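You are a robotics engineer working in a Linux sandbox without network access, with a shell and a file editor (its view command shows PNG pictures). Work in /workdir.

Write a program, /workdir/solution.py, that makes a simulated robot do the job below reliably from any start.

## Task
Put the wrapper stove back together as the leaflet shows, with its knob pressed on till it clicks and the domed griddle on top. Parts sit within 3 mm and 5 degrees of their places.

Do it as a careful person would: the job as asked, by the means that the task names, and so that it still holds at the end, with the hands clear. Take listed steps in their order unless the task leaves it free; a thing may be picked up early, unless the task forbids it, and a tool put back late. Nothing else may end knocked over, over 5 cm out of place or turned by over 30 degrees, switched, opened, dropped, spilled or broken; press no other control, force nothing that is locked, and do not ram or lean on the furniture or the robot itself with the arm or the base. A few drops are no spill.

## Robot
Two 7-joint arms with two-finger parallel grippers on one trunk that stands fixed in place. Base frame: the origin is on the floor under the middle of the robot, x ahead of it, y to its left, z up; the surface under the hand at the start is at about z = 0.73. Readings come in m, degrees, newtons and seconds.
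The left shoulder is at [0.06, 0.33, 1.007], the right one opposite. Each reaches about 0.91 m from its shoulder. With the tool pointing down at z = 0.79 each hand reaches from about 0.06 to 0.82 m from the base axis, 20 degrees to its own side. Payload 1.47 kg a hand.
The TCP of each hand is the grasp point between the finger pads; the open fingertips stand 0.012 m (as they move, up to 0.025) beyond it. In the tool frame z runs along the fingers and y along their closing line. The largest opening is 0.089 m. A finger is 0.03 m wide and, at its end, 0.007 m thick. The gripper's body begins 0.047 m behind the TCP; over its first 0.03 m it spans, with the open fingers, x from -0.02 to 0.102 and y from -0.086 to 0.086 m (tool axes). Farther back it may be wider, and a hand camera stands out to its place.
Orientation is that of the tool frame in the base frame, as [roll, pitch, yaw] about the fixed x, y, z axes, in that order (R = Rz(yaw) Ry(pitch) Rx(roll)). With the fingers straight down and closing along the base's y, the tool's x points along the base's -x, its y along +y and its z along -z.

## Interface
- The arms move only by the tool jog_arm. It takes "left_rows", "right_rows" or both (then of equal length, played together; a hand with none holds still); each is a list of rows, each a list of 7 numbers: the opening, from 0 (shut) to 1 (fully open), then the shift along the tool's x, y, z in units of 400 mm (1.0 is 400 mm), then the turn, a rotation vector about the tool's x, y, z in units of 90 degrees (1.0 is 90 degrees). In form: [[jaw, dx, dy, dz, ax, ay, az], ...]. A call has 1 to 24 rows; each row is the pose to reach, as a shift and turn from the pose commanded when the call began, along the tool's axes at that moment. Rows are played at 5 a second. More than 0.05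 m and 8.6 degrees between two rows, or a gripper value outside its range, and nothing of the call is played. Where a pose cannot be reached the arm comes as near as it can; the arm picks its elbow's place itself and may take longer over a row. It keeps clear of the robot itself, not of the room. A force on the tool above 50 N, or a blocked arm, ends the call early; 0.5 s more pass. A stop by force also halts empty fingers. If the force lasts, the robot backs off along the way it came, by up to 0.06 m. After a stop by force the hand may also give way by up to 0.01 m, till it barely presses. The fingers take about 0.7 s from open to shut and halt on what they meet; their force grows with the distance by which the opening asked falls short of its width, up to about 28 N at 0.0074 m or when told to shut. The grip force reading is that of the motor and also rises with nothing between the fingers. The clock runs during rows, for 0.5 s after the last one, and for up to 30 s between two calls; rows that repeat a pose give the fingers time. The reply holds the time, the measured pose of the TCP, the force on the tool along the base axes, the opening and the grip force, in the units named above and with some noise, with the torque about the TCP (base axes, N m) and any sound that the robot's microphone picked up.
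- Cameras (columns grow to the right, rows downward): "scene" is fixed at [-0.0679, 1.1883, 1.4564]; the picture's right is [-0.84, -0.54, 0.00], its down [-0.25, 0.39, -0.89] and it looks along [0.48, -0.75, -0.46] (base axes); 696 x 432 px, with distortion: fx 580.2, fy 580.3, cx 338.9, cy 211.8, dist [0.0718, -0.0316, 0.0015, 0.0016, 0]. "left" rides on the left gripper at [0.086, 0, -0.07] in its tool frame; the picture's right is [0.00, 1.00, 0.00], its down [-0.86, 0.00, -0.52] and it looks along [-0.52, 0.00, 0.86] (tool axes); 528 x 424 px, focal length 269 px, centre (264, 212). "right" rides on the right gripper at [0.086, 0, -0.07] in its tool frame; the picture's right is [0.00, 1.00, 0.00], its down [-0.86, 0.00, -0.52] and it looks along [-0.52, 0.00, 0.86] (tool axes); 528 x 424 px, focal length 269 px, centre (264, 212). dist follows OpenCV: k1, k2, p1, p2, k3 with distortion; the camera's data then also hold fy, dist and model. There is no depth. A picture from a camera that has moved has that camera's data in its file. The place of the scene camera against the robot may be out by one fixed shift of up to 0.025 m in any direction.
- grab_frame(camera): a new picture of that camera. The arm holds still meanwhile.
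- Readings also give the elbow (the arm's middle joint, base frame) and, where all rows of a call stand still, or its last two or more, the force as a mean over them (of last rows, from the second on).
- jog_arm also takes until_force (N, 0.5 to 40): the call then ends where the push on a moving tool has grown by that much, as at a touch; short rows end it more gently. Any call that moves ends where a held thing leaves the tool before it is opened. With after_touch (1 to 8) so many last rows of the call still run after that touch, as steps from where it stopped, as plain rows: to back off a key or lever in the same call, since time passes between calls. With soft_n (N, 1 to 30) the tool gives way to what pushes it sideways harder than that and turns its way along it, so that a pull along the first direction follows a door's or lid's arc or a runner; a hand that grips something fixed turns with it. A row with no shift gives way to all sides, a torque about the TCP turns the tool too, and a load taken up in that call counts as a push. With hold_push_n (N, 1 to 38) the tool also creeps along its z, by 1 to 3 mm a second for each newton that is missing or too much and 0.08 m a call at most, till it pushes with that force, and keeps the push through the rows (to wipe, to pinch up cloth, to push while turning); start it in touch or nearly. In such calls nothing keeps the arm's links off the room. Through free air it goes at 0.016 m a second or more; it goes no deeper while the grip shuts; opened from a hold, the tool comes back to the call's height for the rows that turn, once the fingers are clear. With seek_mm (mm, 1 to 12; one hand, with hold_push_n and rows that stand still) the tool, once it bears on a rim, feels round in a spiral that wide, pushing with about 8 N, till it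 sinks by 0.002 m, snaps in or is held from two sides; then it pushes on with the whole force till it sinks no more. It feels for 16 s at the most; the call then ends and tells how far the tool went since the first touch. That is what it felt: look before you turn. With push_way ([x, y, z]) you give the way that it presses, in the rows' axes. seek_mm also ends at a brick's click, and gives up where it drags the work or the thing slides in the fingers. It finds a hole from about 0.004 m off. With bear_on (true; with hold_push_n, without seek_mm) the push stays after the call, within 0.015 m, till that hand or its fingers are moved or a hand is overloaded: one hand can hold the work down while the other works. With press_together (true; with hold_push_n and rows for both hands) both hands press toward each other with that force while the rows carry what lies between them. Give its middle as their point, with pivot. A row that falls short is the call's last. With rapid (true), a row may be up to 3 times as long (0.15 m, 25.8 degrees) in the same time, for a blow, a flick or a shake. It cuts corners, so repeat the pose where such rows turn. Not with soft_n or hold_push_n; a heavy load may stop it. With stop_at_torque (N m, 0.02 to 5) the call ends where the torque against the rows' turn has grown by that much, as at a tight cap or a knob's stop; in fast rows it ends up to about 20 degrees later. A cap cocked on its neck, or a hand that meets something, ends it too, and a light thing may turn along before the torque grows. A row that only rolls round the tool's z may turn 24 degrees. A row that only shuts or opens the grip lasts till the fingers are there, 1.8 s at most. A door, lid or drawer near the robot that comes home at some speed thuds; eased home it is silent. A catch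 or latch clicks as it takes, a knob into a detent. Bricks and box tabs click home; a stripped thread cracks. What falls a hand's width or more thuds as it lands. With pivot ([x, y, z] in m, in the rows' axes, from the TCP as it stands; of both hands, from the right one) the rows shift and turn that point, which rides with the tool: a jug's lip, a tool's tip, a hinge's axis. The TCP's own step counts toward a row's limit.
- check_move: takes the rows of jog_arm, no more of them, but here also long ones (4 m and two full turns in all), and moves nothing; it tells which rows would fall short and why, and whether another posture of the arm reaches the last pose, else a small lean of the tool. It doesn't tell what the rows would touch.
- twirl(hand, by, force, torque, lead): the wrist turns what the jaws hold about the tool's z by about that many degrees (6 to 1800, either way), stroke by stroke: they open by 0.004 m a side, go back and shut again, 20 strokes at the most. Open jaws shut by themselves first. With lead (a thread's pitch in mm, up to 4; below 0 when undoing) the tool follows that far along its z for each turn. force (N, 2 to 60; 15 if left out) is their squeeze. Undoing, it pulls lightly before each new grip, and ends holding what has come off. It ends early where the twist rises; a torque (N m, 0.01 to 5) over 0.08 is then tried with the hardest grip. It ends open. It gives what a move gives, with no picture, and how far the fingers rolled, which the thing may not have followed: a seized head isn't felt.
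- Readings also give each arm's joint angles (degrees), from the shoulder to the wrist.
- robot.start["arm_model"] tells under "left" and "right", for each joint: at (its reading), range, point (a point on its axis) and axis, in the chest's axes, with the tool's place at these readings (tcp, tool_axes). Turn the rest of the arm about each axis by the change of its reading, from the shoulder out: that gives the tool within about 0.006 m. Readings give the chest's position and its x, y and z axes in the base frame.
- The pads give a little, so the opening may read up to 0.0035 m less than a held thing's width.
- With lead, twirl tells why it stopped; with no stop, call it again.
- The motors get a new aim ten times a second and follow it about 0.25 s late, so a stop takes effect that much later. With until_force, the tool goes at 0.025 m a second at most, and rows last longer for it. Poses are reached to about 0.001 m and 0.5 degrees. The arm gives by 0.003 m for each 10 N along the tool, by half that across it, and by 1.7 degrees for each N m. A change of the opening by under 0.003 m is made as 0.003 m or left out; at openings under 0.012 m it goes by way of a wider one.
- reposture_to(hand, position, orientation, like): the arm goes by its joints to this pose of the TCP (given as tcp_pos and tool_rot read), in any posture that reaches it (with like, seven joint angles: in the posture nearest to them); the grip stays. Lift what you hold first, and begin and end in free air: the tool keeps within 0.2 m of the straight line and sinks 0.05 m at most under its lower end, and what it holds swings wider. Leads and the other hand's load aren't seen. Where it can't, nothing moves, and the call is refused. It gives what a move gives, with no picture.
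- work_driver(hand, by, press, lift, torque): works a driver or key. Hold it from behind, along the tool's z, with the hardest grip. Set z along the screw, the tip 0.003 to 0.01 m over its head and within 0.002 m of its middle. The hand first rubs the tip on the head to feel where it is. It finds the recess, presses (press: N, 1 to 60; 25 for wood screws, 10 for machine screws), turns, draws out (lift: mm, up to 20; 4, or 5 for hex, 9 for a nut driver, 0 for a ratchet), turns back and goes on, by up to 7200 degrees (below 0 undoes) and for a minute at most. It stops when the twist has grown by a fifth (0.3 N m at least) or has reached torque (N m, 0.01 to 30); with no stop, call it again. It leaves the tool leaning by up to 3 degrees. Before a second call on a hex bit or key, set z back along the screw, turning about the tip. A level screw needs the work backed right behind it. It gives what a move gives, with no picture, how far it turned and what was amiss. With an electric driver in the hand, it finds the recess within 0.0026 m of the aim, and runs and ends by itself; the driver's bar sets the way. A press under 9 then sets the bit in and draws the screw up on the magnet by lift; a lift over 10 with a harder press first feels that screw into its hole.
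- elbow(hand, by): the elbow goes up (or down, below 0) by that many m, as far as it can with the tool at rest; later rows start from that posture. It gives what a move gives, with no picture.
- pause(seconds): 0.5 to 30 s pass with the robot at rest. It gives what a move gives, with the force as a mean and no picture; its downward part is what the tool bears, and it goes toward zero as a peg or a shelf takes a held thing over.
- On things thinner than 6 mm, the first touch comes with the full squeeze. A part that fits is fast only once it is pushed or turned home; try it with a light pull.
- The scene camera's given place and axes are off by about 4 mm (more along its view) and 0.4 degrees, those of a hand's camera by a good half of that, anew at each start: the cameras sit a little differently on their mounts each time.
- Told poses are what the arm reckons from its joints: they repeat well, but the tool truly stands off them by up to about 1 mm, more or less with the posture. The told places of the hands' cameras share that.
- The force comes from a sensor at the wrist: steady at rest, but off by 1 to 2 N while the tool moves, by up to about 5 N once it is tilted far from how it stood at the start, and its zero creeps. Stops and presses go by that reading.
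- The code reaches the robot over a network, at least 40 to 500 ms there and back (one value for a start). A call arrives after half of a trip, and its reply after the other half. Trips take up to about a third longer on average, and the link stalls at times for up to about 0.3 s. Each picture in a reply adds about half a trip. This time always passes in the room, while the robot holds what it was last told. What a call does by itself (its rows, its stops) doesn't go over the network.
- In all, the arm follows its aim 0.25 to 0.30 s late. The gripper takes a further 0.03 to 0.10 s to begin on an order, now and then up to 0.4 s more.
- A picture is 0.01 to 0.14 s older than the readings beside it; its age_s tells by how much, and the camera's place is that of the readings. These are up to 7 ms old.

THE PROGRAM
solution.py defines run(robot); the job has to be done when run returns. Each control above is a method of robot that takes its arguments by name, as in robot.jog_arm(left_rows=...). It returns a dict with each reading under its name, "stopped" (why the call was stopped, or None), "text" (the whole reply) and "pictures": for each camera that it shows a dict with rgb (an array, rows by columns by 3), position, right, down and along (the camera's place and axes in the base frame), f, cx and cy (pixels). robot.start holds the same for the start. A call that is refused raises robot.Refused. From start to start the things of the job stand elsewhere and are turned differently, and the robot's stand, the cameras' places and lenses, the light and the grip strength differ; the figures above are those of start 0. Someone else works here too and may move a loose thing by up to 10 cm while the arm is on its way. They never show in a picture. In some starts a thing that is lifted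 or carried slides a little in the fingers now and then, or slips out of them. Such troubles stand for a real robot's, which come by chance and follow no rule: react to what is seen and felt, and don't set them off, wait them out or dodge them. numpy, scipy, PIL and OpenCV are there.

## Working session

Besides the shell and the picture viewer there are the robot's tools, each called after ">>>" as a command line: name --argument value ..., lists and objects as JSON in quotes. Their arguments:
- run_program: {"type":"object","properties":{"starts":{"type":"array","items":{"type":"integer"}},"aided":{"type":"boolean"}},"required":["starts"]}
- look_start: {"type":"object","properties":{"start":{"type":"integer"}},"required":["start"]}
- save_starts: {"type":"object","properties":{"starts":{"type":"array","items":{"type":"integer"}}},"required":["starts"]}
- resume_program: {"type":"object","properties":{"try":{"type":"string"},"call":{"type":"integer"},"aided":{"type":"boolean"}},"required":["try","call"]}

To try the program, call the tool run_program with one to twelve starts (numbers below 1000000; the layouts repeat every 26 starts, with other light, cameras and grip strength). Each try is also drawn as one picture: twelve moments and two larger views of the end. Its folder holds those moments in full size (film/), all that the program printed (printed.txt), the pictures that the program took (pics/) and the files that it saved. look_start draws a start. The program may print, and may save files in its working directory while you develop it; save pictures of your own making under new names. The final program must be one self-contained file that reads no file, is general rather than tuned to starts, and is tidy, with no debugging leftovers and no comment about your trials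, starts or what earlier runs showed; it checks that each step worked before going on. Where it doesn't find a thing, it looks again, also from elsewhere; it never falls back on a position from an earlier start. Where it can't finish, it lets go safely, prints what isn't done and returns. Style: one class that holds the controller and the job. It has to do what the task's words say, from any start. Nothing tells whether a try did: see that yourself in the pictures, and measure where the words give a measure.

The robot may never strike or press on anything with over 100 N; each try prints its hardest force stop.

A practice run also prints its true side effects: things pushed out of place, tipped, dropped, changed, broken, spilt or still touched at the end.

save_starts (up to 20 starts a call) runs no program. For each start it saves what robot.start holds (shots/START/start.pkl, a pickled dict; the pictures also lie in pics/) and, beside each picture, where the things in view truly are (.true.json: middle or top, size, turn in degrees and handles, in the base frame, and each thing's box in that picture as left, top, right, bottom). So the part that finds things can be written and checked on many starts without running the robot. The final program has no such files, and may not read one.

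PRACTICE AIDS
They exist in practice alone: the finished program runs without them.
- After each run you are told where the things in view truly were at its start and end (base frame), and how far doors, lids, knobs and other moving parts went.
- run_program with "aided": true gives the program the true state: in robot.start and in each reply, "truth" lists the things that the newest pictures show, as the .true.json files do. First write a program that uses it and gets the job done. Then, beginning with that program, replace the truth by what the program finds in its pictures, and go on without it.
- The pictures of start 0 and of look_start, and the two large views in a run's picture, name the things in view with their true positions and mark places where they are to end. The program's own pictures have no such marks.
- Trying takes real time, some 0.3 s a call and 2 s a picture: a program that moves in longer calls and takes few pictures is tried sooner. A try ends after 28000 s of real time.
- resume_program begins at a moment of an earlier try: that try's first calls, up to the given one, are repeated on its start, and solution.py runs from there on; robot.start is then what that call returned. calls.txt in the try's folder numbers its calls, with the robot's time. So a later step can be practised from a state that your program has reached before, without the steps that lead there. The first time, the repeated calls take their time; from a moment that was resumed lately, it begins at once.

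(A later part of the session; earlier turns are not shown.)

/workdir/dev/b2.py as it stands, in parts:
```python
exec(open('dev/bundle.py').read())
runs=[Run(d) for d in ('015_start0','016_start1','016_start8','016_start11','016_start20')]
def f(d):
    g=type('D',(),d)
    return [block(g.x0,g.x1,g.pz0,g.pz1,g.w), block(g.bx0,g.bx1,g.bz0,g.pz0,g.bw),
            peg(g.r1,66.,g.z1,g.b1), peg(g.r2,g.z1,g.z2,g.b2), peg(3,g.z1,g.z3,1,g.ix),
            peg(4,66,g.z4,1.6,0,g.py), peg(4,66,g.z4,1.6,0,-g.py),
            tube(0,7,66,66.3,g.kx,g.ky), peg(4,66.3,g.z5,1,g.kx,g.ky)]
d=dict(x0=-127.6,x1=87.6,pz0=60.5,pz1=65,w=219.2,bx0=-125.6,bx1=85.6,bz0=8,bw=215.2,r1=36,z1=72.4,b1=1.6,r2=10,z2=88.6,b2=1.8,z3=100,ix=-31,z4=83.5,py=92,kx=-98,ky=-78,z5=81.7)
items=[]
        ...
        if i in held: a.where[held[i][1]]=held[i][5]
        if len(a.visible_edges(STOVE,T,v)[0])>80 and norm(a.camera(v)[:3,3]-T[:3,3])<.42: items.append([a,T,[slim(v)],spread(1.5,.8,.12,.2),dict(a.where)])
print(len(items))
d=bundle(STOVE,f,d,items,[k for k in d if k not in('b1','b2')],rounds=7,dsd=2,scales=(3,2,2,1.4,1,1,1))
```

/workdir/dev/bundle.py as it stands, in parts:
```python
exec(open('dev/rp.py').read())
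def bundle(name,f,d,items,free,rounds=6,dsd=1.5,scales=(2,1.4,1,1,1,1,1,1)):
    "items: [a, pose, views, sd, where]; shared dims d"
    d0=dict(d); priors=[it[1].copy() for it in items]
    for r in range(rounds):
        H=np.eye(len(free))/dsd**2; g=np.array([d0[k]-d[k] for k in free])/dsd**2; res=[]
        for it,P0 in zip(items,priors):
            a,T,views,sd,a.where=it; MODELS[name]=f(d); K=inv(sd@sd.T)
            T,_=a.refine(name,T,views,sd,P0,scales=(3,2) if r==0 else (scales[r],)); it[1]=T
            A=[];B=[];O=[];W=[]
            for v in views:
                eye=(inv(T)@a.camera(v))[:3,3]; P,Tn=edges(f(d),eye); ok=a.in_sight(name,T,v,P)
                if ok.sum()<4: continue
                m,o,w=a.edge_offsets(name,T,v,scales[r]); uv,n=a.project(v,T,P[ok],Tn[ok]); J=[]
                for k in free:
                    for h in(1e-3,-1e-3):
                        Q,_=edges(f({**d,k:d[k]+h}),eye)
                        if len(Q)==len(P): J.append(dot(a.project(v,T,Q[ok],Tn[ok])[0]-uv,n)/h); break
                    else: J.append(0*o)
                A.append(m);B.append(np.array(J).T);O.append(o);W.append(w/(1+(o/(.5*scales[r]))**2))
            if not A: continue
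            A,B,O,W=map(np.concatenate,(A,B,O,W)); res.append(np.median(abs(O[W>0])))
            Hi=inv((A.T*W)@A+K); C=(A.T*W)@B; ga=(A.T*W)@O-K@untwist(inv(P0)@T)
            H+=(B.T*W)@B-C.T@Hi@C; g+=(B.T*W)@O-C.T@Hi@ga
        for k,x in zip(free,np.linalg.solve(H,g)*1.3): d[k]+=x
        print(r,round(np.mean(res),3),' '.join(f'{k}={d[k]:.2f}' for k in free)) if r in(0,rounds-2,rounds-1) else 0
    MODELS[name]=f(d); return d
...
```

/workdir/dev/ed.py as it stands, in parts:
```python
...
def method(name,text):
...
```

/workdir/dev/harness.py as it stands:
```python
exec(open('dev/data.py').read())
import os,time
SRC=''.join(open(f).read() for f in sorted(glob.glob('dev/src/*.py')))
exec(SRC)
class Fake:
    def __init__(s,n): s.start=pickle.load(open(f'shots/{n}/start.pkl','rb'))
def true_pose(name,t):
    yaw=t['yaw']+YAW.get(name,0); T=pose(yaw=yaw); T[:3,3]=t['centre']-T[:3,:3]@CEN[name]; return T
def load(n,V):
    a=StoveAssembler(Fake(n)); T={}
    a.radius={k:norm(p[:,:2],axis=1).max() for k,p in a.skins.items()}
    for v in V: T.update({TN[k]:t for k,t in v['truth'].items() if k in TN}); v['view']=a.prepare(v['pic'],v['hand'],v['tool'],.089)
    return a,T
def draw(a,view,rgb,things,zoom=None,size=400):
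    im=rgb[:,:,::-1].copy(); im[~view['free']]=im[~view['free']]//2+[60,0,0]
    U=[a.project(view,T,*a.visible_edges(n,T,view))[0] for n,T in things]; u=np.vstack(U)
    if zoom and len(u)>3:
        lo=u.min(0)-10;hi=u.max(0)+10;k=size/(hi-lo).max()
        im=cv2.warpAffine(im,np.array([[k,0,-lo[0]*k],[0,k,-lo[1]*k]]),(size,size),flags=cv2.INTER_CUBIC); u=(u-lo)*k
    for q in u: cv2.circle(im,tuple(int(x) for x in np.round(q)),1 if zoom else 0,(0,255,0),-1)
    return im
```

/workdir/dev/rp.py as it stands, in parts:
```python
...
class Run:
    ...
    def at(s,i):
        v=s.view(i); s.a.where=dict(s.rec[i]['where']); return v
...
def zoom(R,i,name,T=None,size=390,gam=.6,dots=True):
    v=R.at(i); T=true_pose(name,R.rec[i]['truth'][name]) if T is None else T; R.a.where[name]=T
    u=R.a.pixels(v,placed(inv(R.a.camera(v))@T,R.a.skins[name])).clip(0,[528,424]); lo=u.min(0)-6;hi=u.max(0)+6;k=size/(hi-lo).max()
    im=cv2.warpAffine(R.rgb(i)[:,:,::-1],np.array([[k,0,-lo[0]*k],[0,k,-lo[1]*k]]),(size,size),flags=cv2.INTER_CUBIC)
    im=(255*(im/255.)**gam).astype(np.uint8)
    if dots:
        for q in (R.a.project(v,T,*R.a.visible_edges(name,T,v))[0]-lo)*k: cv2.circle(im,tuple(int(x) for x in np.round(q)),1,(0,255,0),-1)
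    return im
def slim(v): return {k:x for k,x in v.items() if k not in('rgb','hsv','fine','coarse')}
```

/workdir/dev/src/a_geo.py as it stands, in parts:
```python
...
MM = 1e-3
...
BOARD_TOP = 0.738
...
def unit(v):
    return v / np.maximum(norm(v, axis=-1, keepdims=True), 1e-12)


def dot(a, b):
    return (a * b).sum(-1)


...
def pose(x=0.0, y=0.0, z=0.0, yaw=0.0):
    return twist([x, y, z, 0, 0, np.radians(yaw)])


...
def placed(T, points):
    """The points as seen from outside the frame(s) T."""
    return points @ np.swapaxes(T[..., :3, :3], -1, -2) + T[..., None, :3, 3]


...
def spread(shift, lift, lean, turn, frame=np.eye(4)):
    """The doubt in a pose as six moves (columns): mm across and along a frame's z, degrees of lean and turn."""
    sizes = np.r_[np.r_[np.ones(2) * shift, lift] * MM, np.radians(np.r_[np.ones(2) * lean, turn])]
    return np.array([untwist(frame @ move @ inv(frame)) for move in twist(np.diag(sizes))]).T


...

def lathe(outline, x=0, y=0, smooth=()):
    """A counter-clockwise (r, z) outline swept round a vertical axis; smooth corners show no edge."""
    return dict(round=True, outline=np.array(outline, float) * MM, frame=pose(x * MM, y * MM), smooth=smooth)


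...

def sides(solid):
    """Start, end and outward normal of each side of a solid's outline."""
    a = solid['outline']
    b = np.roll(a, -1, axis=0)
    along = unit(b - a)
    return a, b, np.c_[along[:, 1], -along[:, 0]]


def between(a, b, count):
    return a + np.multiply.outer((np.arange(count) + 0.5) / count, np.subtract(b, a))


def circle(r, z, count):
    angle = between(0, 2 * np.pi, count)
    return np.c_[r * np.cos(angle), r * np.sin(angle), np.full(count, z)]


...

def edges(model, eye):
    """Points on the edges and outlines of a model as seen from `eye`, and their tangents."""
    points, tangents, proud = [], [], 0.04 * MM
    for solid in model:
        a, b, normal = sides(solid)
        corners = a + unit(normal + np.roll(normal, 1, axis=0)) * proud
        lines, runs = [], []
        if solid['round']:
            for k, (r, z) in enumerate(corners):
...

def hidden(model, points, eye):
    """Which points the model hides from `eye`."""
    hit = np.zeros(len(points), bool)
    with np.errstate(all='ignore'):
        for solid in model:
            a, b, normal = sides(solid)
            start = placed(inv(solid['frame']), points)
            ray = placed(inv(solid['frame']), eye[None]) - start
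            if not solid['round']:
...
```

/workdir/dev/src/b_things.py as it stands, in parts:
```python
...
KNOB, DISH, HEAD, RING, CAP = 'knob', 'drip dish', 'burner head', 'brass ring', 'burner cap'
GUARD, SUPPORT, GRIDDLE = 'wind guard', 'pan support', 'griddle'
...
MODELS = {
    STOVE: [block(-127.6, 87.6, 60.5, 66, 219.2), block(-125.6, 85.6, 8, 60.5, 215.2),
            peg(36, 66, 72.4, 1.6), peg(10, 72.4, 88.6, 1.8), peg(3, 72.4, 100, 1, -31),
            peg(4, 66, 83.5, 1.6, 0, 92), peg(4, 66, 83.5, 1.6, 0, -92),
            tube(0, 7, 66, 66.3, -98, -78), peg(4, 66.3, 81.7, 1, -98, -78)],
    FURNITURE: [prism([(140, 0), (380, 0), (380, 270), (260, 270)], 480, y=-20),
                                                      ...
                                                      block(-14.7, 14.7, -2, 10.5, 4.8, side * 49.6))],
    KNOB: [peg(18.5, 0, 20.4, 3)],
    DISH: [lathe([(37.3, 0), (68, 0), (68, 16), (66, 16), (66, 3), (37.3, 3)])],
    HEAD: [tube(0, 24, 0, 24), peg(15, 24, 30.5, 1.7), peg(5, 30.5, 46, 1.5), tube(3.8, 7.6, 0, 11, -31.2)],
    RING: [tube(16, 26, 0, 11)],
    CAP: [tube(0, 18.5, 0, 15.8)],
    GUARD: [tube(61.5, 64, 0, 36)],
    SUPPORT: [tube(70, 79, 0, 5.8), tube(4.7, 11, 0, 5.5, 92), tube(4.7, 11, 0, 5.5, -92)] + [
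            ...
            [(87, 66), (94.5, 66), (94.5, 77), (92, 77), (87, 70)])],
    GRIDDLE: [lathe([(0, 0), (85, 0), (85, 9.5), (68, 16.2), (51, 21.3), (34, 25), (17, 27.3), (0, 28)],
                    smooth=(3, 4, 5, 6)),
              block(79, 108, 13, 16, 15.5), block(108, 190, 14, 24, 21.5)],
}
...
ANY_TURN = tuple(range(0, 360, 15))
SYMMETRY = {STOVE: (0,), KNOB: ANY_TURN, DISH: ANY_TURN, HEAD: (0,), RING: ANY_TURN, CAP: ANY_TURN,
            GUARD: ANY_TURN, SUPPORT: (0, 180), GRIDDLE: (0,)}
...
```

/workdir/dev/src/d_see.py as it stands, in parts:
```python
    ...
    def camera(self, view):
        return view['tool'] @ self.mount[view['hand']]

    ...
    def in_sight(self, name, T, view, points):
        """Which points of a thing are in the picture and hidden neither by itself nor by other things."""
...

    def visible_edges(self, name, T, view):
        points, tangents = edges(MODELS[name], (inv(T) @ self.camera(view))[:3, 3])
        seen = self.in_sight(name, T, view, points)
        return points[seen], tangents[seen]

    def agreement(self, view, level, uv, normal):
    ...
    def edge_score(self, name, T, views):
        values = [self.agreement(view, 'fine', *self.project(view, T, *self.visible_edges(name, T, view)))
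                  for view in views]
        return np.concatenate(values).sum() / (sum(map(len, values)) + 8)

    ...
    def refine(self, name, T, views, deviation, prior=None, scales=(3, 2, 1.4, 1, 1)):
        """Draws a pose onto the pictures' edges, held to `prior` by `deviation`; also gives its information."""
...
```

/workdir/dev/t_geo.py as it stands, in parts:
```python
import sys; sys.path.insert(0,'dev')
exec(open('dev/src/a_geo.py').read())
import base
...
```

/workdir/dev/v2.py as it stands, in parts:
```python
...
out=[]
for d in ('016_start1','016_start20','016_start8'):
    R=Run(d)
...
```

View /workdir/o.png

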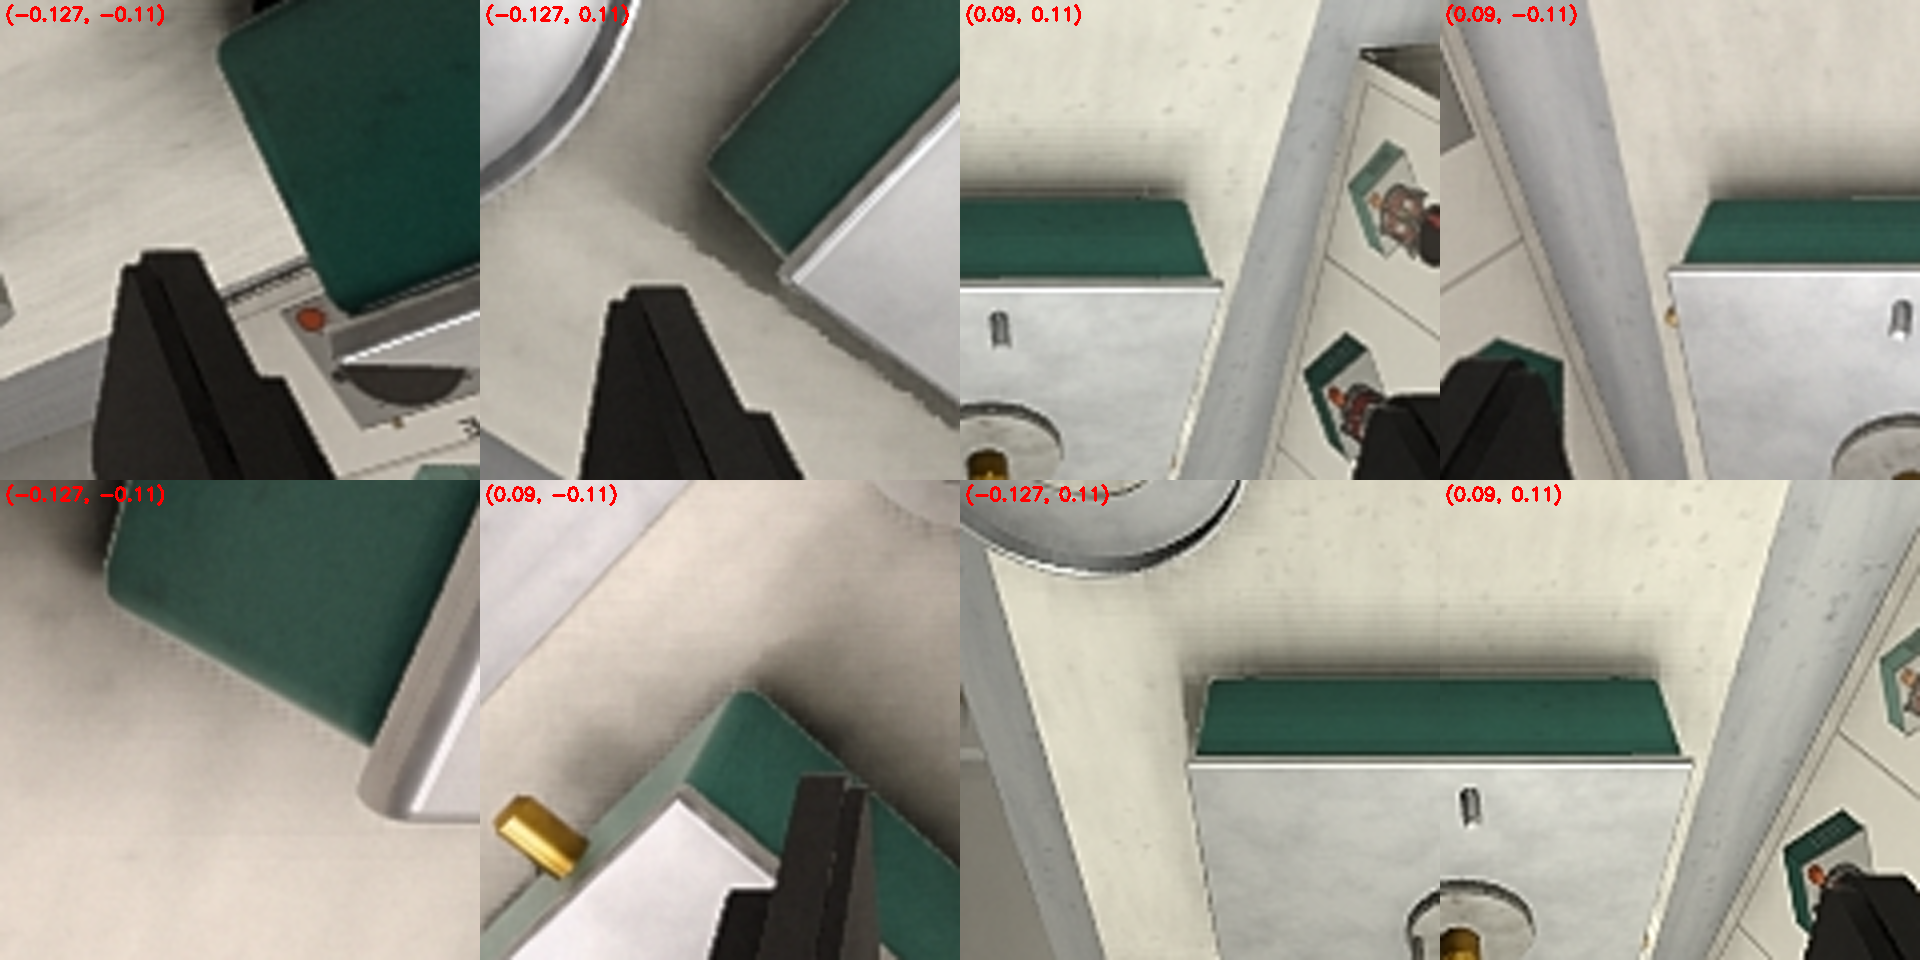

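```bash
cd /workdir; python3 - <<'E'
import re
s=open('dev/src/a_geo.py').read()
i=s.index('def lathe('); j=s.index('def sides(')
s=s[:i]+'''def lathe(outline, x=0, y=0, smooth=(), fillet=0):
    """A counter-clockwise (r, z) outline swept round a vertical axis; smooth corners show no edge."""
    return dict(round=True, outline=np.array(outline, float) * MM, frame=pose(x * MM, y * MM), smooth=smooth,
                fillet=fillet * MM)


def prism(outline, width, yaw=0, y=0, fillet=0):
    """A convex counter-clockwise (x, z) outline drawn out along y and turned about z."""
    return dict(round=False, outline=np.array(outline, float) * MM, frame=pose(yaw=yaw) @ pose(y=y * MM),
                half=width * MM / 2, fillet=fillet * MM)


def block(x0, x1, z0, z1, width, y=0, fillet=0):
    return prism([(x0, z0), (x1, z0), (x1, z1), (x0, z1)], width, 0, y, fillet)


def peg(r, z0, z1, bevel, x=0, y=0):
    return lathe([(0, z0), (r, z0), (r, z1 - bevel), (r - bevel, z1), (0, z1)], x, y)


def tube(inner, outer, z0, z1, x=0, y=0, fillet=0):
    return lathe([(inner, z0), (outer, z0), (outer, z1), (inner, z1)], x, y, fillet=fillet)


'''+s[j:]
i=s.index('def edges('); j=s.index('def hidden(')
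s=s[:i]+'''def sharp_edges(solid, eye):
    """Points on a solid's edges and outlines as seen from `eye`, with their tangents and outward mitres."""
    a, b, normal = sides(solid)
    before = np.roll(normal, 1, axis=0)
    mitres = (normal + before) / (1 + dot(normal, before))[:, None]
    lines, runs = [], []
    if solid['round']:
        for k, ((r, z), (out, up)) in enumerate(zip(a, mitres)):
            if r > 0 and k not in solid['smooth']:
                ring = circle(1, 0, int(np.clip(r / MM * 1.6, 14, 110)))
                runs.append((ring * r + [0, 0, z], np.cross([0, 0, 1], ring), ring * out + [0, 0, up]))
        for (r, z0), (_, z1), (out, _) in zip(a, b, normal):
            if out > 0.97 and z1 - z0 > 3.5 * MM:
                for angle in np.arctan2(eye[1], eye[0]) + np.arccos(min(r / norm(eye[:2]), 1)) * np.array([-1, 1]):
                    x, y = np.cos(angle), np.sin(angle)
                    lines.append(((r * x, r * y, z0), (r * x, r * y, z1), (x, y, 0)))
    else:
        half = solid['half']
        for (x0, z0), (x1, z1), (nx, nz), (mx, mz) in zip(a, b, normal, mitres):
            lines += [((x0, side * half, z0), (x1, side * half, z1), (nx, side, nz)) for side in (-1, 1)]
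            lines.append(((x0, -half, z0), (x0, half, z0), (mx, 0, mz)))
    for p, q, mitre in np.array(lines).reshape(-1, 3, 3):
        count = int(np.clip(norm(q - p) / (4 * MM), 1, 40))
        runs.append((between(p, q, count), np.tile(unit(q - p), (count, 1)), np.tile(mitre, (count, 1))))
    return map(np.vstack, zip(*runs))


def edges(model, eye):
    """A model's edges from `eye`: points just outside the sharp ones, where fillets make them show, tangents.

    A wide fillet shows only where it is an outline.
    """
    found = []
    for solid in model:
        frame, own_eye = solid['frame'], placed(inv(solid['frame']), eye[None])[0]
        points, tangents, mitres = sharp_edges(solid, own_eye)
        across = unit(np.cross(tangents, points - own_eye))
        jut = dot(across, mitres)[:, None]
        shown = points - solid['fillet'] * (jut - jut.clip(-1, 1)) * across
        keep = (np.abs(jut[:, 0]) > 0.999) | (solid['fillet'] < 2 * MM)
        found.append((placed(frame, points + 0.04 * MM * mitres)[keep], placed(frame, shown)[keep],
                      tangents[keep] @ frame[:3, :3].T))
    return map(np.vstack, zip(*found))


'''+s[j:]
open('dev/src/a_geo.py','w').write(s)
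import sys; sys.path.insert(0,'dev'); from ed import *
method('visible_edges','''    def visible_edges(self, name, T, view):
        sharp, points, tangents = edges(MODELS[name], (inv(T) @ self.camera(view))[:3, 3])
        seen = self.in_sight(name, T, view, sharp)
        return points[seen], tangents[seen]
''')
s=open('dev/bundle.py').read()
s=s.replace("P,Tn=edges(f(d),eye); ok=a.in_sight(name,T,v,P)","S,P,Tn=edges(M0,eye); ok=a.in_sight(name,T,v,S)").replace("Q,_=edges(f({**d,k:d[k]+h}),eye)","_,Q,_=edges(MD[k,h],eye)")
s=s.replace("        for it,P0 in zip(items,priors):\n","        M0=f(d); MD={(k,h):f({**d,k:d[k]+h}) for k in free for h in(1e-3,-1e-3)}\n        for it,P0 in zip(items,priors):\n").replace("MODELS[name]=f(d); K=","MODELS[name]=M0; K=")
open('dev/bundle.py','w').write(s)
s=open('dev/b2.py').read()
s=s.replace("block(g.x0,g.x1,g.pz0,g.pz1,g.w), block(g.bx0,g.bx1,g.bz0,g.pz0,g.bw)","block(g.x0,g.x1,g.pz0,g.pz1,g.w,0,g.f1), block(g.bx0,g.bx1,g.bz0,g.pz0,g.bw,0,g.f2)")
s=s.replace("x0=-127.6,x1=87.6,pz0=60.5,pz1=65,w=219.2,bx0=-125.6,bx1=85.6,bz0=8,bw=215.2","f1=2.8,f2=4,x0=-128,x1=92,pz0=58,pz1=66,w=220,bx0=-126,bx1=90,bz0=6,bw=216").replace("i%3","i%5").replace("rounds=7","rounds=6")
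open('dev/b2.py','w').write(s)
E
(ulimit -v 3300000; time timeout 500 python3 dev/b2.py)
```

```text
150
0 0.38 f1=1.30 f2=4.62 x0=-127.25 x1=91.05 pz0=58.00 pz1=65.93 w=218.61 bx0=-126.11 bx1=90.10 bz0=4.04 bw=215.28 r1=36.38 z1=72.35 r2=10.04 z2=88.58 z3=99.35 ix=-30.89 z4=83.27 py=92.00 kx=-98.11 ky=-77.94 z5=81.61
4 0.233 f1=-2.21 f2=6.06 x0=-126.49 x1=89.99 pz0=60.51 pz1=64.89 w=216.99 bx0=-126.39 bx1=89.65 bz0=4.99 bw=216.05 r1=36.11 z1=72.71 r2=10.09 z2=88.76 z3=99.75 ix=-30.98 z4=83.53 py=91.96 kx=-98.01 ky=-78.07 z5=81.80
5 0.22 f1=-2.52 f2=5.96 x0=-126.44 x1=89.91 pz0=60.69 pz1=64.80 w=216.94 bx0=-126.37 bx1=89.62 bz0=5.03 bw=216.06 r1=36.08 z1=72.72 r2=10.09 z2=88.77 z3=99.80 ix=-30.99 z4=83.51 py=91.95 kx=-98.01 ky=-78.08 z5=81.80
real	2m56.781s
user	2m54.903s
sys	0m2.139s
```

```bash
cd /workdir; python3 - <<'E'
s=open('dev/b2.py').read()
s=s.replace("runs=[Run","i=SRC.index('def edges(');exec(SRC[i:SRC.index('def hidden(')].replace(\"solid['fillet'] < 2 * MM\",\"solid['fillet'] == 0\"))\nruns=[Run").replace("f2=4,","f2=5.5,").replace("bz0=6,","bz0=5,").replace("[k for k in d if k not in('b1','b2')]","'f1 f2 x0 x1 pz0 w bx0 bx1 bz0 bw r1 z1 b1 b2'.split()").replace("z1=72.4","z1=72.7").replace("z2=88.6","z2=88.8").replace("z3=100","z3=99.8").replace("z5=81.7","z5=81.8")
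open('dev/b2.py','w').write(s)
E
(ulimit -v 3300000; time timeout 500 python3 dev/b2.py)
```

```text
150
0 0.383 f1=0.94 f2=5.83 x0=-127.27 x1=91.02 pz0=59.44 w=218.56 bx0=-126.15 bx1=90.23 bz0=4.42 bw=215.38 r1=36.58 z1=72.80 b1=1.95 b2=1.57
4 0.225 f1=-0.09 f2=6.03 x0=-126.74 x1=90.16 pz0=58.94 w=217.76 bx0=-126.71 bx1=89.82 bz0=5.05 bw=215.69 r1=36.94 z1=72.79 b1=2.47 b2=1.63
5 0.219 f1=-0.19 f2=6.26 x0=-126.73 x1=90.11 pz0=59.03 w=217.87 bx0=-126.83 bx1=89.89 bz0=5.20 bw=215.83 r1=36.98 z1=72.81 b1=2.54 b2=1.63
real	1m59.969s
user	1m57.103s
sys	0m3.157s
```

```bash
cd /workdir; python3 - <<'E'
import sys; sys.path.insert(0,'dev'); from ed import *
sub('''[block(-127.6, 87.6, 60.5, 66, 219.2), block(-125.6, 85.6, 8, 60.5, 215.2),
            peg(36, 66, 72.4, 1.6), peg(10, 72.4, 88.6, 1.8), peg(3, 72.4, 100, 1, -31),''','''[block(-126.7, 90.1, 59.2, 66, 217.8), block(-126.4, 89.8, 5, 59.2, 215.8, fillet=6),
            peg(36.6, 66, 72.8, 2.2), peg(10, 72.8, 88.8, 1.7), peg(3, 72.8, 99.8, 1, -31),''')
E
cat > dev/b3.py <<'E'
exec(open('dev/bundle.py').read())
runs=[Run(d) for d in ('011_start0','015_start0','016_start1','016_start8','016_start11','016_start20')]
def items_of(name,cap=45):
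    out=[]
    for R in runs:
        last=None
        for e in R.ev:
            if e[1]!=name: continue
            r=R.rec[e[2]]; t=r['truth'].get(name)
            if not t or t['tilt']>1.4: continue
            if last is not None and norm(last-r['tool'])<.02: continue
            last=r['tool']; T=true_pose(name,t); v=R.at(e[2])
            if SYMMETRY[name] is ANY_TURN or name==SUPPORT: pass
            flat=abs(T[2,3]-BOARD_TOP)<.0012
            if flat: T[2,3]=BOARD_TOP
            if R.a.edge_score(name,R.a.refine(name,T,[v],spread(1.5,.7,.3,1))[0],[v])<.3: continue
            out.append([R.a,T,[slim(v)],spread(1.,.7,.1 if flat else .6,1.),dict(R.a.where)])
    return [out[k] for k in np.random.default_rng(0).permutation(len(out))[:cap]]
def G(fn): return lambda d: fn(type('D',(),d))
J={
KNOB:(G(lambda g:[lathe([(0,0),(g.r0,0),(g.r1,g.z1),(g.r2,g.z2),(0,g.z2)])]),dict(r0=18.5,r1=18.5,z1=17.4,r2=15.5,z2=20.4)),
CAP:(G(lambda g:[lathe([(0,0),(g.r,0),(g.r,g.z-g.b),(g.r-g.b2,g.z),(0,g.z)])]),dict(r=18.8,z=15.8,b=1,b2=1)),
RING:(G(lambda g:[tube(g.ri,g.r,g.z0,g.z,fillet=g.f)]),dict(ri=16,r=26,z0=0,z=11,f=.5)),
HEAD:(G(lambda g:[tube(0,g.r0,0,g.z0,fillet=g.f),peg(g.r1,g.z0,g.z1,g.b1),peg(g.r2,g.z1,g.z2,g.b2),tube(g.ei,g.eo,0,g.ez,g.ex)]),dict(r0=24,z0=24,f=.5,r1=15,z1=30.5,b1=1.7,r2=5,z2=46,b2=1.5,ei=3.8,eo=7.6,ez=11,ex=-31.2)),
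DISH:(G(lambda g:[lathe([(g.ri,0),(g.r,0),(g.r,g.z),(g.rw,g.z),(g.rw,g.zf),(g.ri,g.zf)],fillet=g.f)]),dict(ri=37.3,r=68,z=16,rw=66,zf=3,f=.1)),
GUARD:(G(lambda g:[tube(g.ri,g.r,g.z0,g.z,fillet=g.f)]),dict(ri=61.5,r=64,z0=0,z=36,f=.1)),
}
for n in sys.argv[1:]:
    name=globals()[n]; f,d=J[name]; it=items_of(name); print(name,len(it),flush=True)
    bundle(name,f,d,it,list(d),rounds=6,dsd=1.5,scales=(2,1.4,1,1,1,1))
E
(ulimit -v 1900000; timeout 550 python3 dev/b3.py KNOB CAP RING >/tmp/a.txt 2>&1 & timeout 550 python3 dev/b3.py HEAD DISH GUARD > /tmp/b.txt 2>&1; wait; cat /tmp/a.txt /tmp/b.txt)
```

```text
knob 45
0 0.561 r0=18.63 r1=18.11 z1=17.58 r2=15.32 z2=20.91
4 0.144 r0=18.74 r1=17.99 z1=17.67 r2=15.00 z2=19.94
5 0.137 r0=18.75 r1=17.99 z1=17.66 r2=15.00 z2=19.92
burner cap 29
0 0.383 r=18.79 z=14.62 b=1.12 b2=0.46
4 0.2 r=18.84 z=13.72 b=0.51 b2=0.12
5 0.198 r=18.82 z=13.66 b=0.41 b2=0.07
brass ring 27
0 0.428 ri=16.30 r=25.72 z0=-0.04 z=11.59 f=0.77
4 0.121 ri=16.99 r=25.64 z0=0.01 z=11.18 f=0.02
5 0.122 ri=16.99 r=25.63 z0=0.04 z=11.19 f=0.01
burner head 45
0 0.257 r0=23.78 z0=23.42 f=-0.88 r1=15.03 z1=30.12 b1=1.61 r2=5.02 z2=45.32 b2=1.56 ei=3.90 eo=7.59 ez=10.53 ex=-31.01
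4 0.165 r0=23.84 z0=23.59 f=-0.48 r1=14.99 z1=30.46 b1=1.57 r2=5.02 z2=45.47 b2=1.55 ei=3.94 eo=7.56 ez=10.73 ex=-30.95
5 0.166 r0=23.84 z0=23.59 f=-0.48 r1=14.99 z1=30.46 b1=1.57 r2=5.02 z2=45.47 b2=1.55 ei=3.94 eo=7.55 ez=10.73 ex=-30.96
drip dish 36
0 0.403 ri=37.06 r=67.42 z=15.45 rw=65.72 zf=2.74 f=-0.11
4 0.275 ri=37.28 r=67.65 z=14.95 rw=66.04 zf=2.30 f=-0.47
5 0.272 ri=37.28 r=67.66 z=14.94 rw=66.05 zf=2.29 f=-0.46
wind guard 21
0 0.335 ri=61.06 r=63.94 z0=0.35 z=35.96 f=0.30
4 0.158 ri=61.10 r=64.07 z0=0.26 z=35.77 f=0.26
5 0.158 ri=61.10 r=64.07 z0=0.26 z=35.77 f=0.26
```

```bash
cd /workdir; python3 - <<'E'
import sys; sys.path.insert(0,'dev'); from ed import *
sub("KNOB: [peg(18.5, 0, 20.4, 3)]","KNOB: [lathe([(0, 0), (18.8, 0), (18, 17.7), (15, 20), (0, 20)])]")
sub("RING: [tube(16, 26, 0, 11)]","RING: [tube(17, 25.65, 0, 11.15)]")
sub("CAP: [tube(0, 18.5, 0, 15.8)]","CAP: [lathe([(0, 0), (18.8, 0), (18.8, 13.5), (10, 15.3), (0, 16)], smooth=(3,))]")
sub("[tube(0, 24, 0, 24), peg(15, 24, 30.5, 1.7), peg(5, 30.5, 46, 1.5), tube(3.8, 7.6, 0, 11, -31.2)]","[tube(0, 23.9, 0, 23.8), peg(15, 23.8, 30.6, 1.6), peg(5, 30.6, 45.6, 1.55), tube(3.9, 7.55, 0, 10.8, -31)]")
sub("GUARD: [tube(61.5, 64, 0, 36)]","GUARD: [tube(61.1, 64, 0, 35.7)]")
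sub("[(37.3, 0), (68, 0), (68, 16), (66, 16), (66, 3), (37.3, 3)]","[(37.3, 0), (67.8, 0), (67.8, 15.2), (66, 15.2), (66, 2.4), (37.3, 2.4)]")
E
cat > dev/v3.py <<'E'
exec(open('dev/rp.py').read())
out=[]
for name,gam in ((CAP,.45),(DISH,1.6)):
  row=[]
  for d in ('015_start0','016_start1','016_start8','016_start11'):
    R=Run(d); E=[e for e in R.ev if e[1]==name and R.rec[e[2]]['truth'].get(name,{'tilt':9})['tilt']<1.5]
    e=([e for e in E if e[0]=='held']+E)[0] if name==CAP and d!='016_start8' else E[-1] if d[-1]=='1' else E[1]
    v=R.at(e[2]); T=true_pose(name,R.rec[e[2]]['truth'][name]); T,_=R.a.refine(name,T,[v],spread(2,1,.3,.1))
    row.append(zoom(R,e[2],name,T,480,gam))
  out.append(np.hstack(row))
cv2.imwrite('o.png',np.vstack(out))
E
timeout 200 python3 dev/v3.py
```

```text
(no output)
```

View /workdir/o.png

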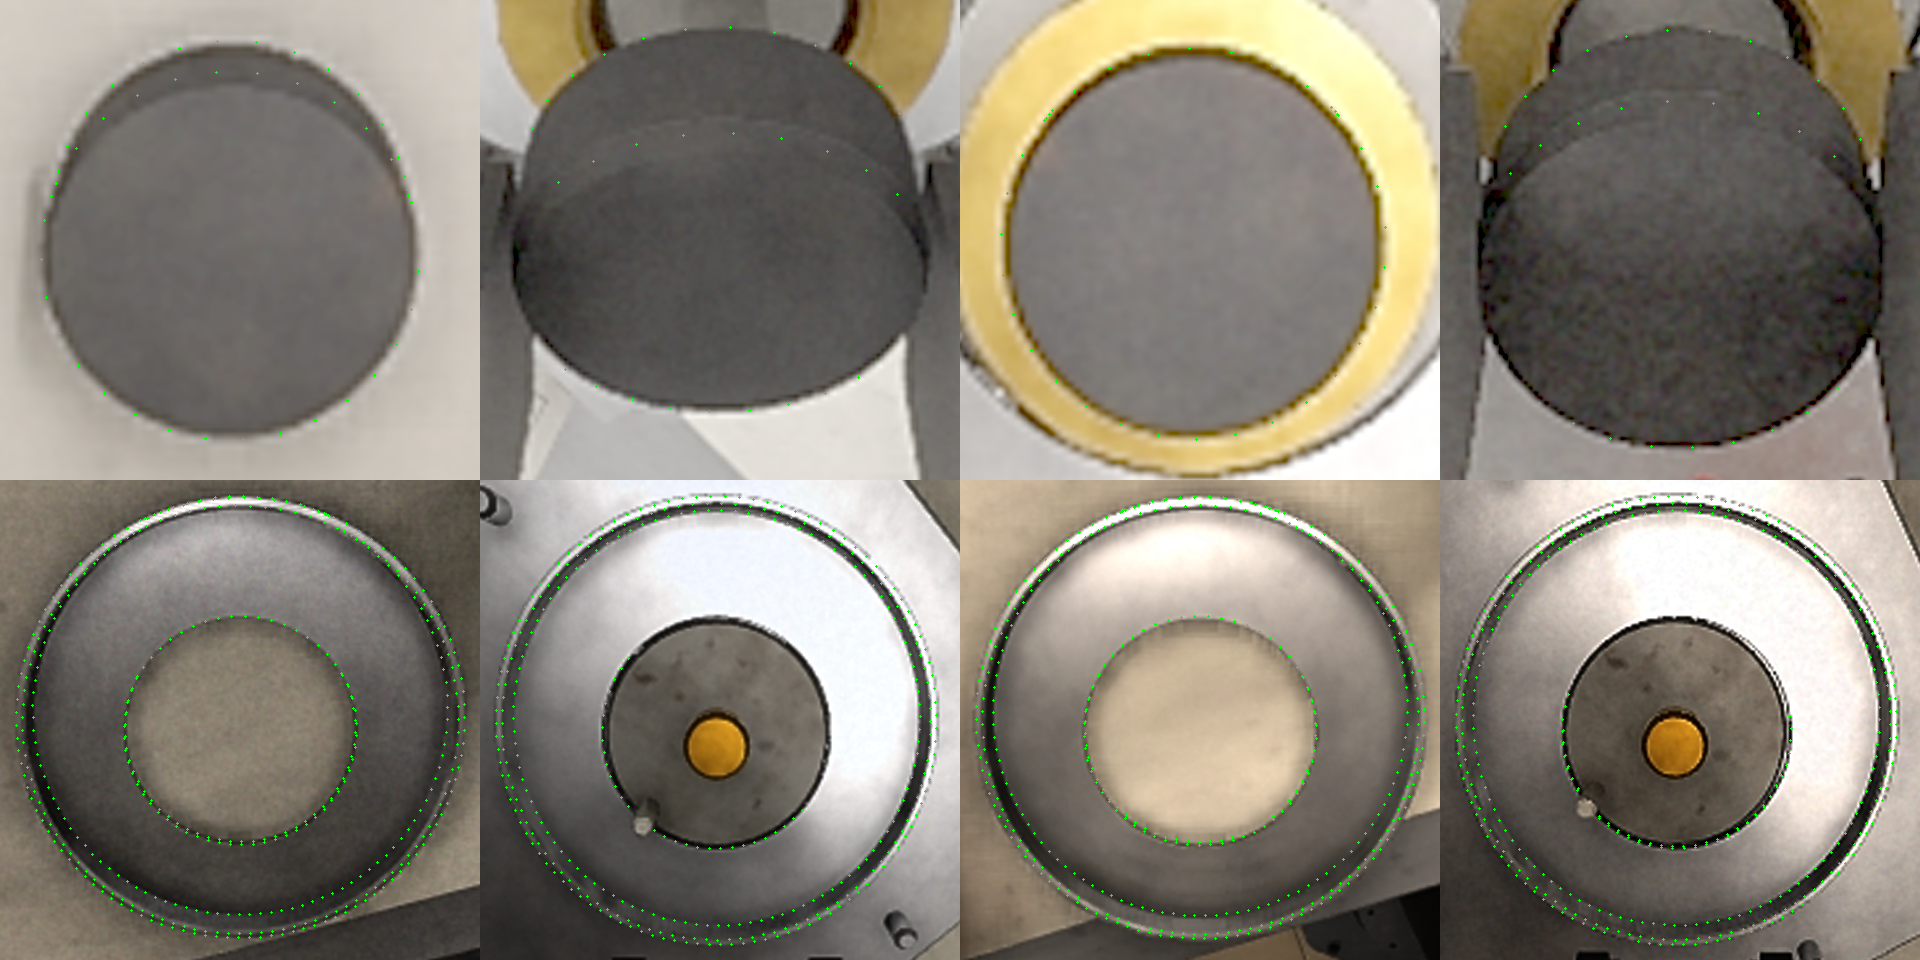

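```bash
cd /workdir; python3 - <<'E'
s=open('dev/b3.py').read()
s=s.replace("dict(r=18.8,z=15.8,b=1,b2=1)","dict(r=18.9,z=16,b=4.2,b2=2.5)")
s=s.replace("DISH:(G(lambda g:[lathe([(g.ri,0),(g.r,0),(g.r,g.z),(g.rw,g.z),(g.rw,g.zf),(g.ri,g.zf)],fillet=g.f)]),dict(ri=37.3,r=68,z=16,rw=66,zf=3,f=.1)),",
"""DISH:(G(lambda g:[lathe([(g.ri,0),(g.r0,0),(g.r,g.z),(g.rt,g.z),(g.rw,g.zf),(g.ri,g.zf)],fillet=g.f)]),dict(ri=37.3,r0=67.5,r=68,z=15.6,rt=65,rw=65.5,zf=2.4,f=.1)),
SUPPORT:(G(lambda g:[tube(g.ri,g.ro,0,g.h),tube(g.ei,g.eo,0,g.eh,g.ex),tube(g.ei,g.eo,0,g.eh,-g.ex)]+[prism(o,g.w,yaw) for yaw in (45,135,225,315) for o in ([(g.a0,g.h),(g.a1,g.h),(g.a2,g.z1),(g.a3,g.z1)],[(g.a3,g.z1),(g.b1,g.z1),(g.b1,g.z2),(g.b0,g.z2),(g.b0,g.z3)],[(g.c0,g.z2),(g.b1,g.z2),(g.b1,g.z4),(g.c1,g.z4),(g.c0,g.z5)])]),
 dict(ri=70,ro=79,h=5.8,ei=4.7,eo=11,eh=5.5,ex=92,w=6,a0=71,a1=79,a2=84,a3=71,z1=54,b1=94.5,z2=66,b0=41,z3=61,c0=87,z4=77,c1=92,z5=70)),
GRIDDLE:(G(lambda g:[lathe([(0,0),(g.r0,0),(g.r,g.z),(68,g.z+6.7),(51,g.z+11.8),(34,25),(17,27.3),(0,28)],smooth=(3,4,5,6)),block(79,g.h0,g.s0,g.s1,g.sw),block(g.h0,g.h1,g.z0,g.z1,g.w,fillet=g.f)]),
 dict(r0=85,r=85,z=9.5,h0=108,h1=190,s0=13,s1=16,sw=15.5,z0=14,z1=24,w=21.5,f=.5)),""")
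s=s.replace("it=items_of(name);","it=items_of(name,25 if name==SUPPORT else 45);")
s=s.replace("            out.append([R.a,T,[slim(v)]","            if name==CAP: v=dict(v,light=255*(v['rgb']/255)**.6)\n            out.append([R.a,T,[slim(v)]")
open('dev/b3.py','w').write(s)
E
(ulimit -v 1900000; timeout 550 python3 dev/b3.py CAP DISH GRIDDLE >/tmp/a.txt 2>&1 & timeout 550 python3 dev/b3.py SUPPORT > /tmp/b.txt 2>&1; wait; cat /tmp/a.txt /tmp/b.txt)
```

```text
burner cap 30
0 0.39 r=18.94 z=14.72 b=3.18 b2=1.05
4 0.189 r=18.88 z=14.42 b=3.23 b2=0.82
5 0.186 r=18.88 z=14.45 b=3.24 b2=0.83
drip dish 36
0 0.527 ri=37.28 r0=68.01 r=67.90 z=14.96 rt=65.58 rw=65.45 zf=2.54 f=0.04
4 0.196 ri=37.32 r0=68.18 r=67.72 z=14.79 rt=66.17 rw=65.39 zf=2.82 f=-0.44
5 0.192 ri=37.31 r0=68.18 r=67.71 z=14.88 rt=66.16 rw=65.37 zf=2.89 f=-0.39
griddle 31
0 0.271 r0=84.83 r=85.06 z=8.71 h0=108.32 h1=189.54 s0=12.93 s1=16.65 sw=14.97 z0=14.69 z1=24.96 w=21.85 f=0.93
4 0.153 r0=84.87 r=85.05 z=8.59 h0=109.03 h1=189.53 s0=12.59 s1=17.00 sw=15.02 z0=14.70 z1=25.94 w=21.74 f=1.47
5 0.152 r0=84.87 r=85.05 z=8.59 h0=109.05 h1=189.53 s0=12.59 s1=17.00 sw=15.02 z0=14.66 z1=25.99 w=21.75 f=1.55
pan support 25
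0 0.357 ri=69.87 ro=79.58 h=5.72 ei=4.63 eo=11.25 eh=5.82 ex=92.58 w=5.79 a0=70.60 a1=79.25 a2=84.23 a3=71.03 z1=54.46 b1=94.25 z2=66.72 b0=40.17 z3=60.72 c0=87.00 z4=76.94 c1=91.90 z5=70.28
4 0.151 ri=70.00 ro=79.45 h=5.91 ei=4.78 eo=11.06 eh=5.97 ex=92.64 w=5.79 a0=70.51 a1=79.26 a2=84.26 a3=71.22 z1=54.49 b1=94.37 z2=66.76 b0=40.29 z3=60.93 c0=87.18 z4=76.89 c1=91.62 z5=70.44
5 0.151 ri=70.00 ro=79.45 h=5.91 ei=4.78 eo=11.06 eh=5.98 ex=92.64 w=5.79 a0=70.54 a1=79.26 a2=84.25 a3=71.21 z1=54.47 b1=94.37 z2=66.76 b0=40.29 z3=60.94 c0=87.18 z4=76.89 c1=91.62 z5=70.45
```

```bash
cd /workdir; python3 - <<'E'
s=open('dev/b3.py').read()
s=s.replace("dict(ri=70,ro=79,h=5.8,ei=4.7,eo=11,eh=5.5,ex=92,w=6,a0=71,a1=79,a2=84,a3=71,z1=54,b1=94.5,z2=66,b0=41,z3=61,c0=87,z4=77,c1=92,z5=70)","dict(ri=69.6,ro=78.9,h=7,ei=4.75,eo=11,eh=7,ex=92,w=5.8,a0=70,a1=78.8,a2=83.7,a3=70.7,z1=55.3,b1=93.8,z2=67.6,b0=40,z3=61.8,c0=86.6,z4=77.6,c1=91,z5=71.2)")
s=s.replace("bundle(name,f,d,it,list(d)","bundle(name,f,d,it,[k for k in d if not(name==SUPPORT and k=='ex')]")
open('dev/b3.py','w').write(s)
import sys; sys.path.insert(0,'dev'); from ed import *
sub("CAP: [lathe([(0, 0), (18.8, 0), (18.8, 13.5), (10, 15.3), (0, 16)], smooth=(3,))]","CAP: [lathe([(0, 0), (18.9, 0), (18.9, 11.3), (18.05, 14.6), (0, 15)])]")
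sub("[(37.3, 0), (67.8, 0), (67.8, 15.2), (66, 15.2), (66, 2.4), (37.3, 2.4)]","[(37.3, 0), (68.1, 0), (67.8, 15.2), (66.1, 15.2), (65.4, 3), (37.3, 3)]")
sub('''(85, 0), (85, 9.5), (68, 16.2), (51, 21.3), (34, 25), (17, 27.3), (0, 28)],
                    smooth=(3, 4, 5, 6)),
              block(79, 108, 13, 16, 15.5), block(108, 190, 14, 24, 21.5)]''','''(85, 0), (85, 8.6), (68, 15.4), (51, 20.6), (34, 25), (17, 27.3), (0, 28)],
                    smooth=(3, 4, 5, 6)),
              block(79, 109, 12.7, 17, 15), block(109, 189.6, 14.5, 26, 21.8, fillet=1.6)]''')
E
(ulimit -v 1900000; timeout 550 python3 dev/b3.py SUPPORT)
```

```text
pan support 25
0 0.254 ri=69.71 ro=79.31 h=5.78 ei=4.71 eo=11.16 eh=6.27 w=5.77 a0=69.78 a1=78.97 a2=83.93 a3=70.93 z1=54.47 b1=93.99 z2=66.70 b0=40.07 z3=60.89 c0=86.74 z4=76.99 c1=91.25 z5=70.14
4 0.185 ri=69.91 ro=79.29 h=6.07 ei=4.81 eo=11.12 eh=6.58 w=5.77 a0=69.56 a1=79.05 a2=84.00 a3=71.16 z1=54.71 b1=94.08 z2=66.98 b0=40.16 z3=61.14 c0=86.90 z4=77.13 c1=91.34 z5=70.75
5 0.186 ri=69.91 ro=79.29 h=6.08 ei=4.81 eo=11.12 eh=6.59 w=5.77 a0=69.55 a1=79.05 a2=84.00 a3=71.16 z1=54.72 b1=94.08 z2=66.98 b0=40.16 z3=61.14 c0=86.90 z4=77.13 c1=91.34 z5=70.76
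```

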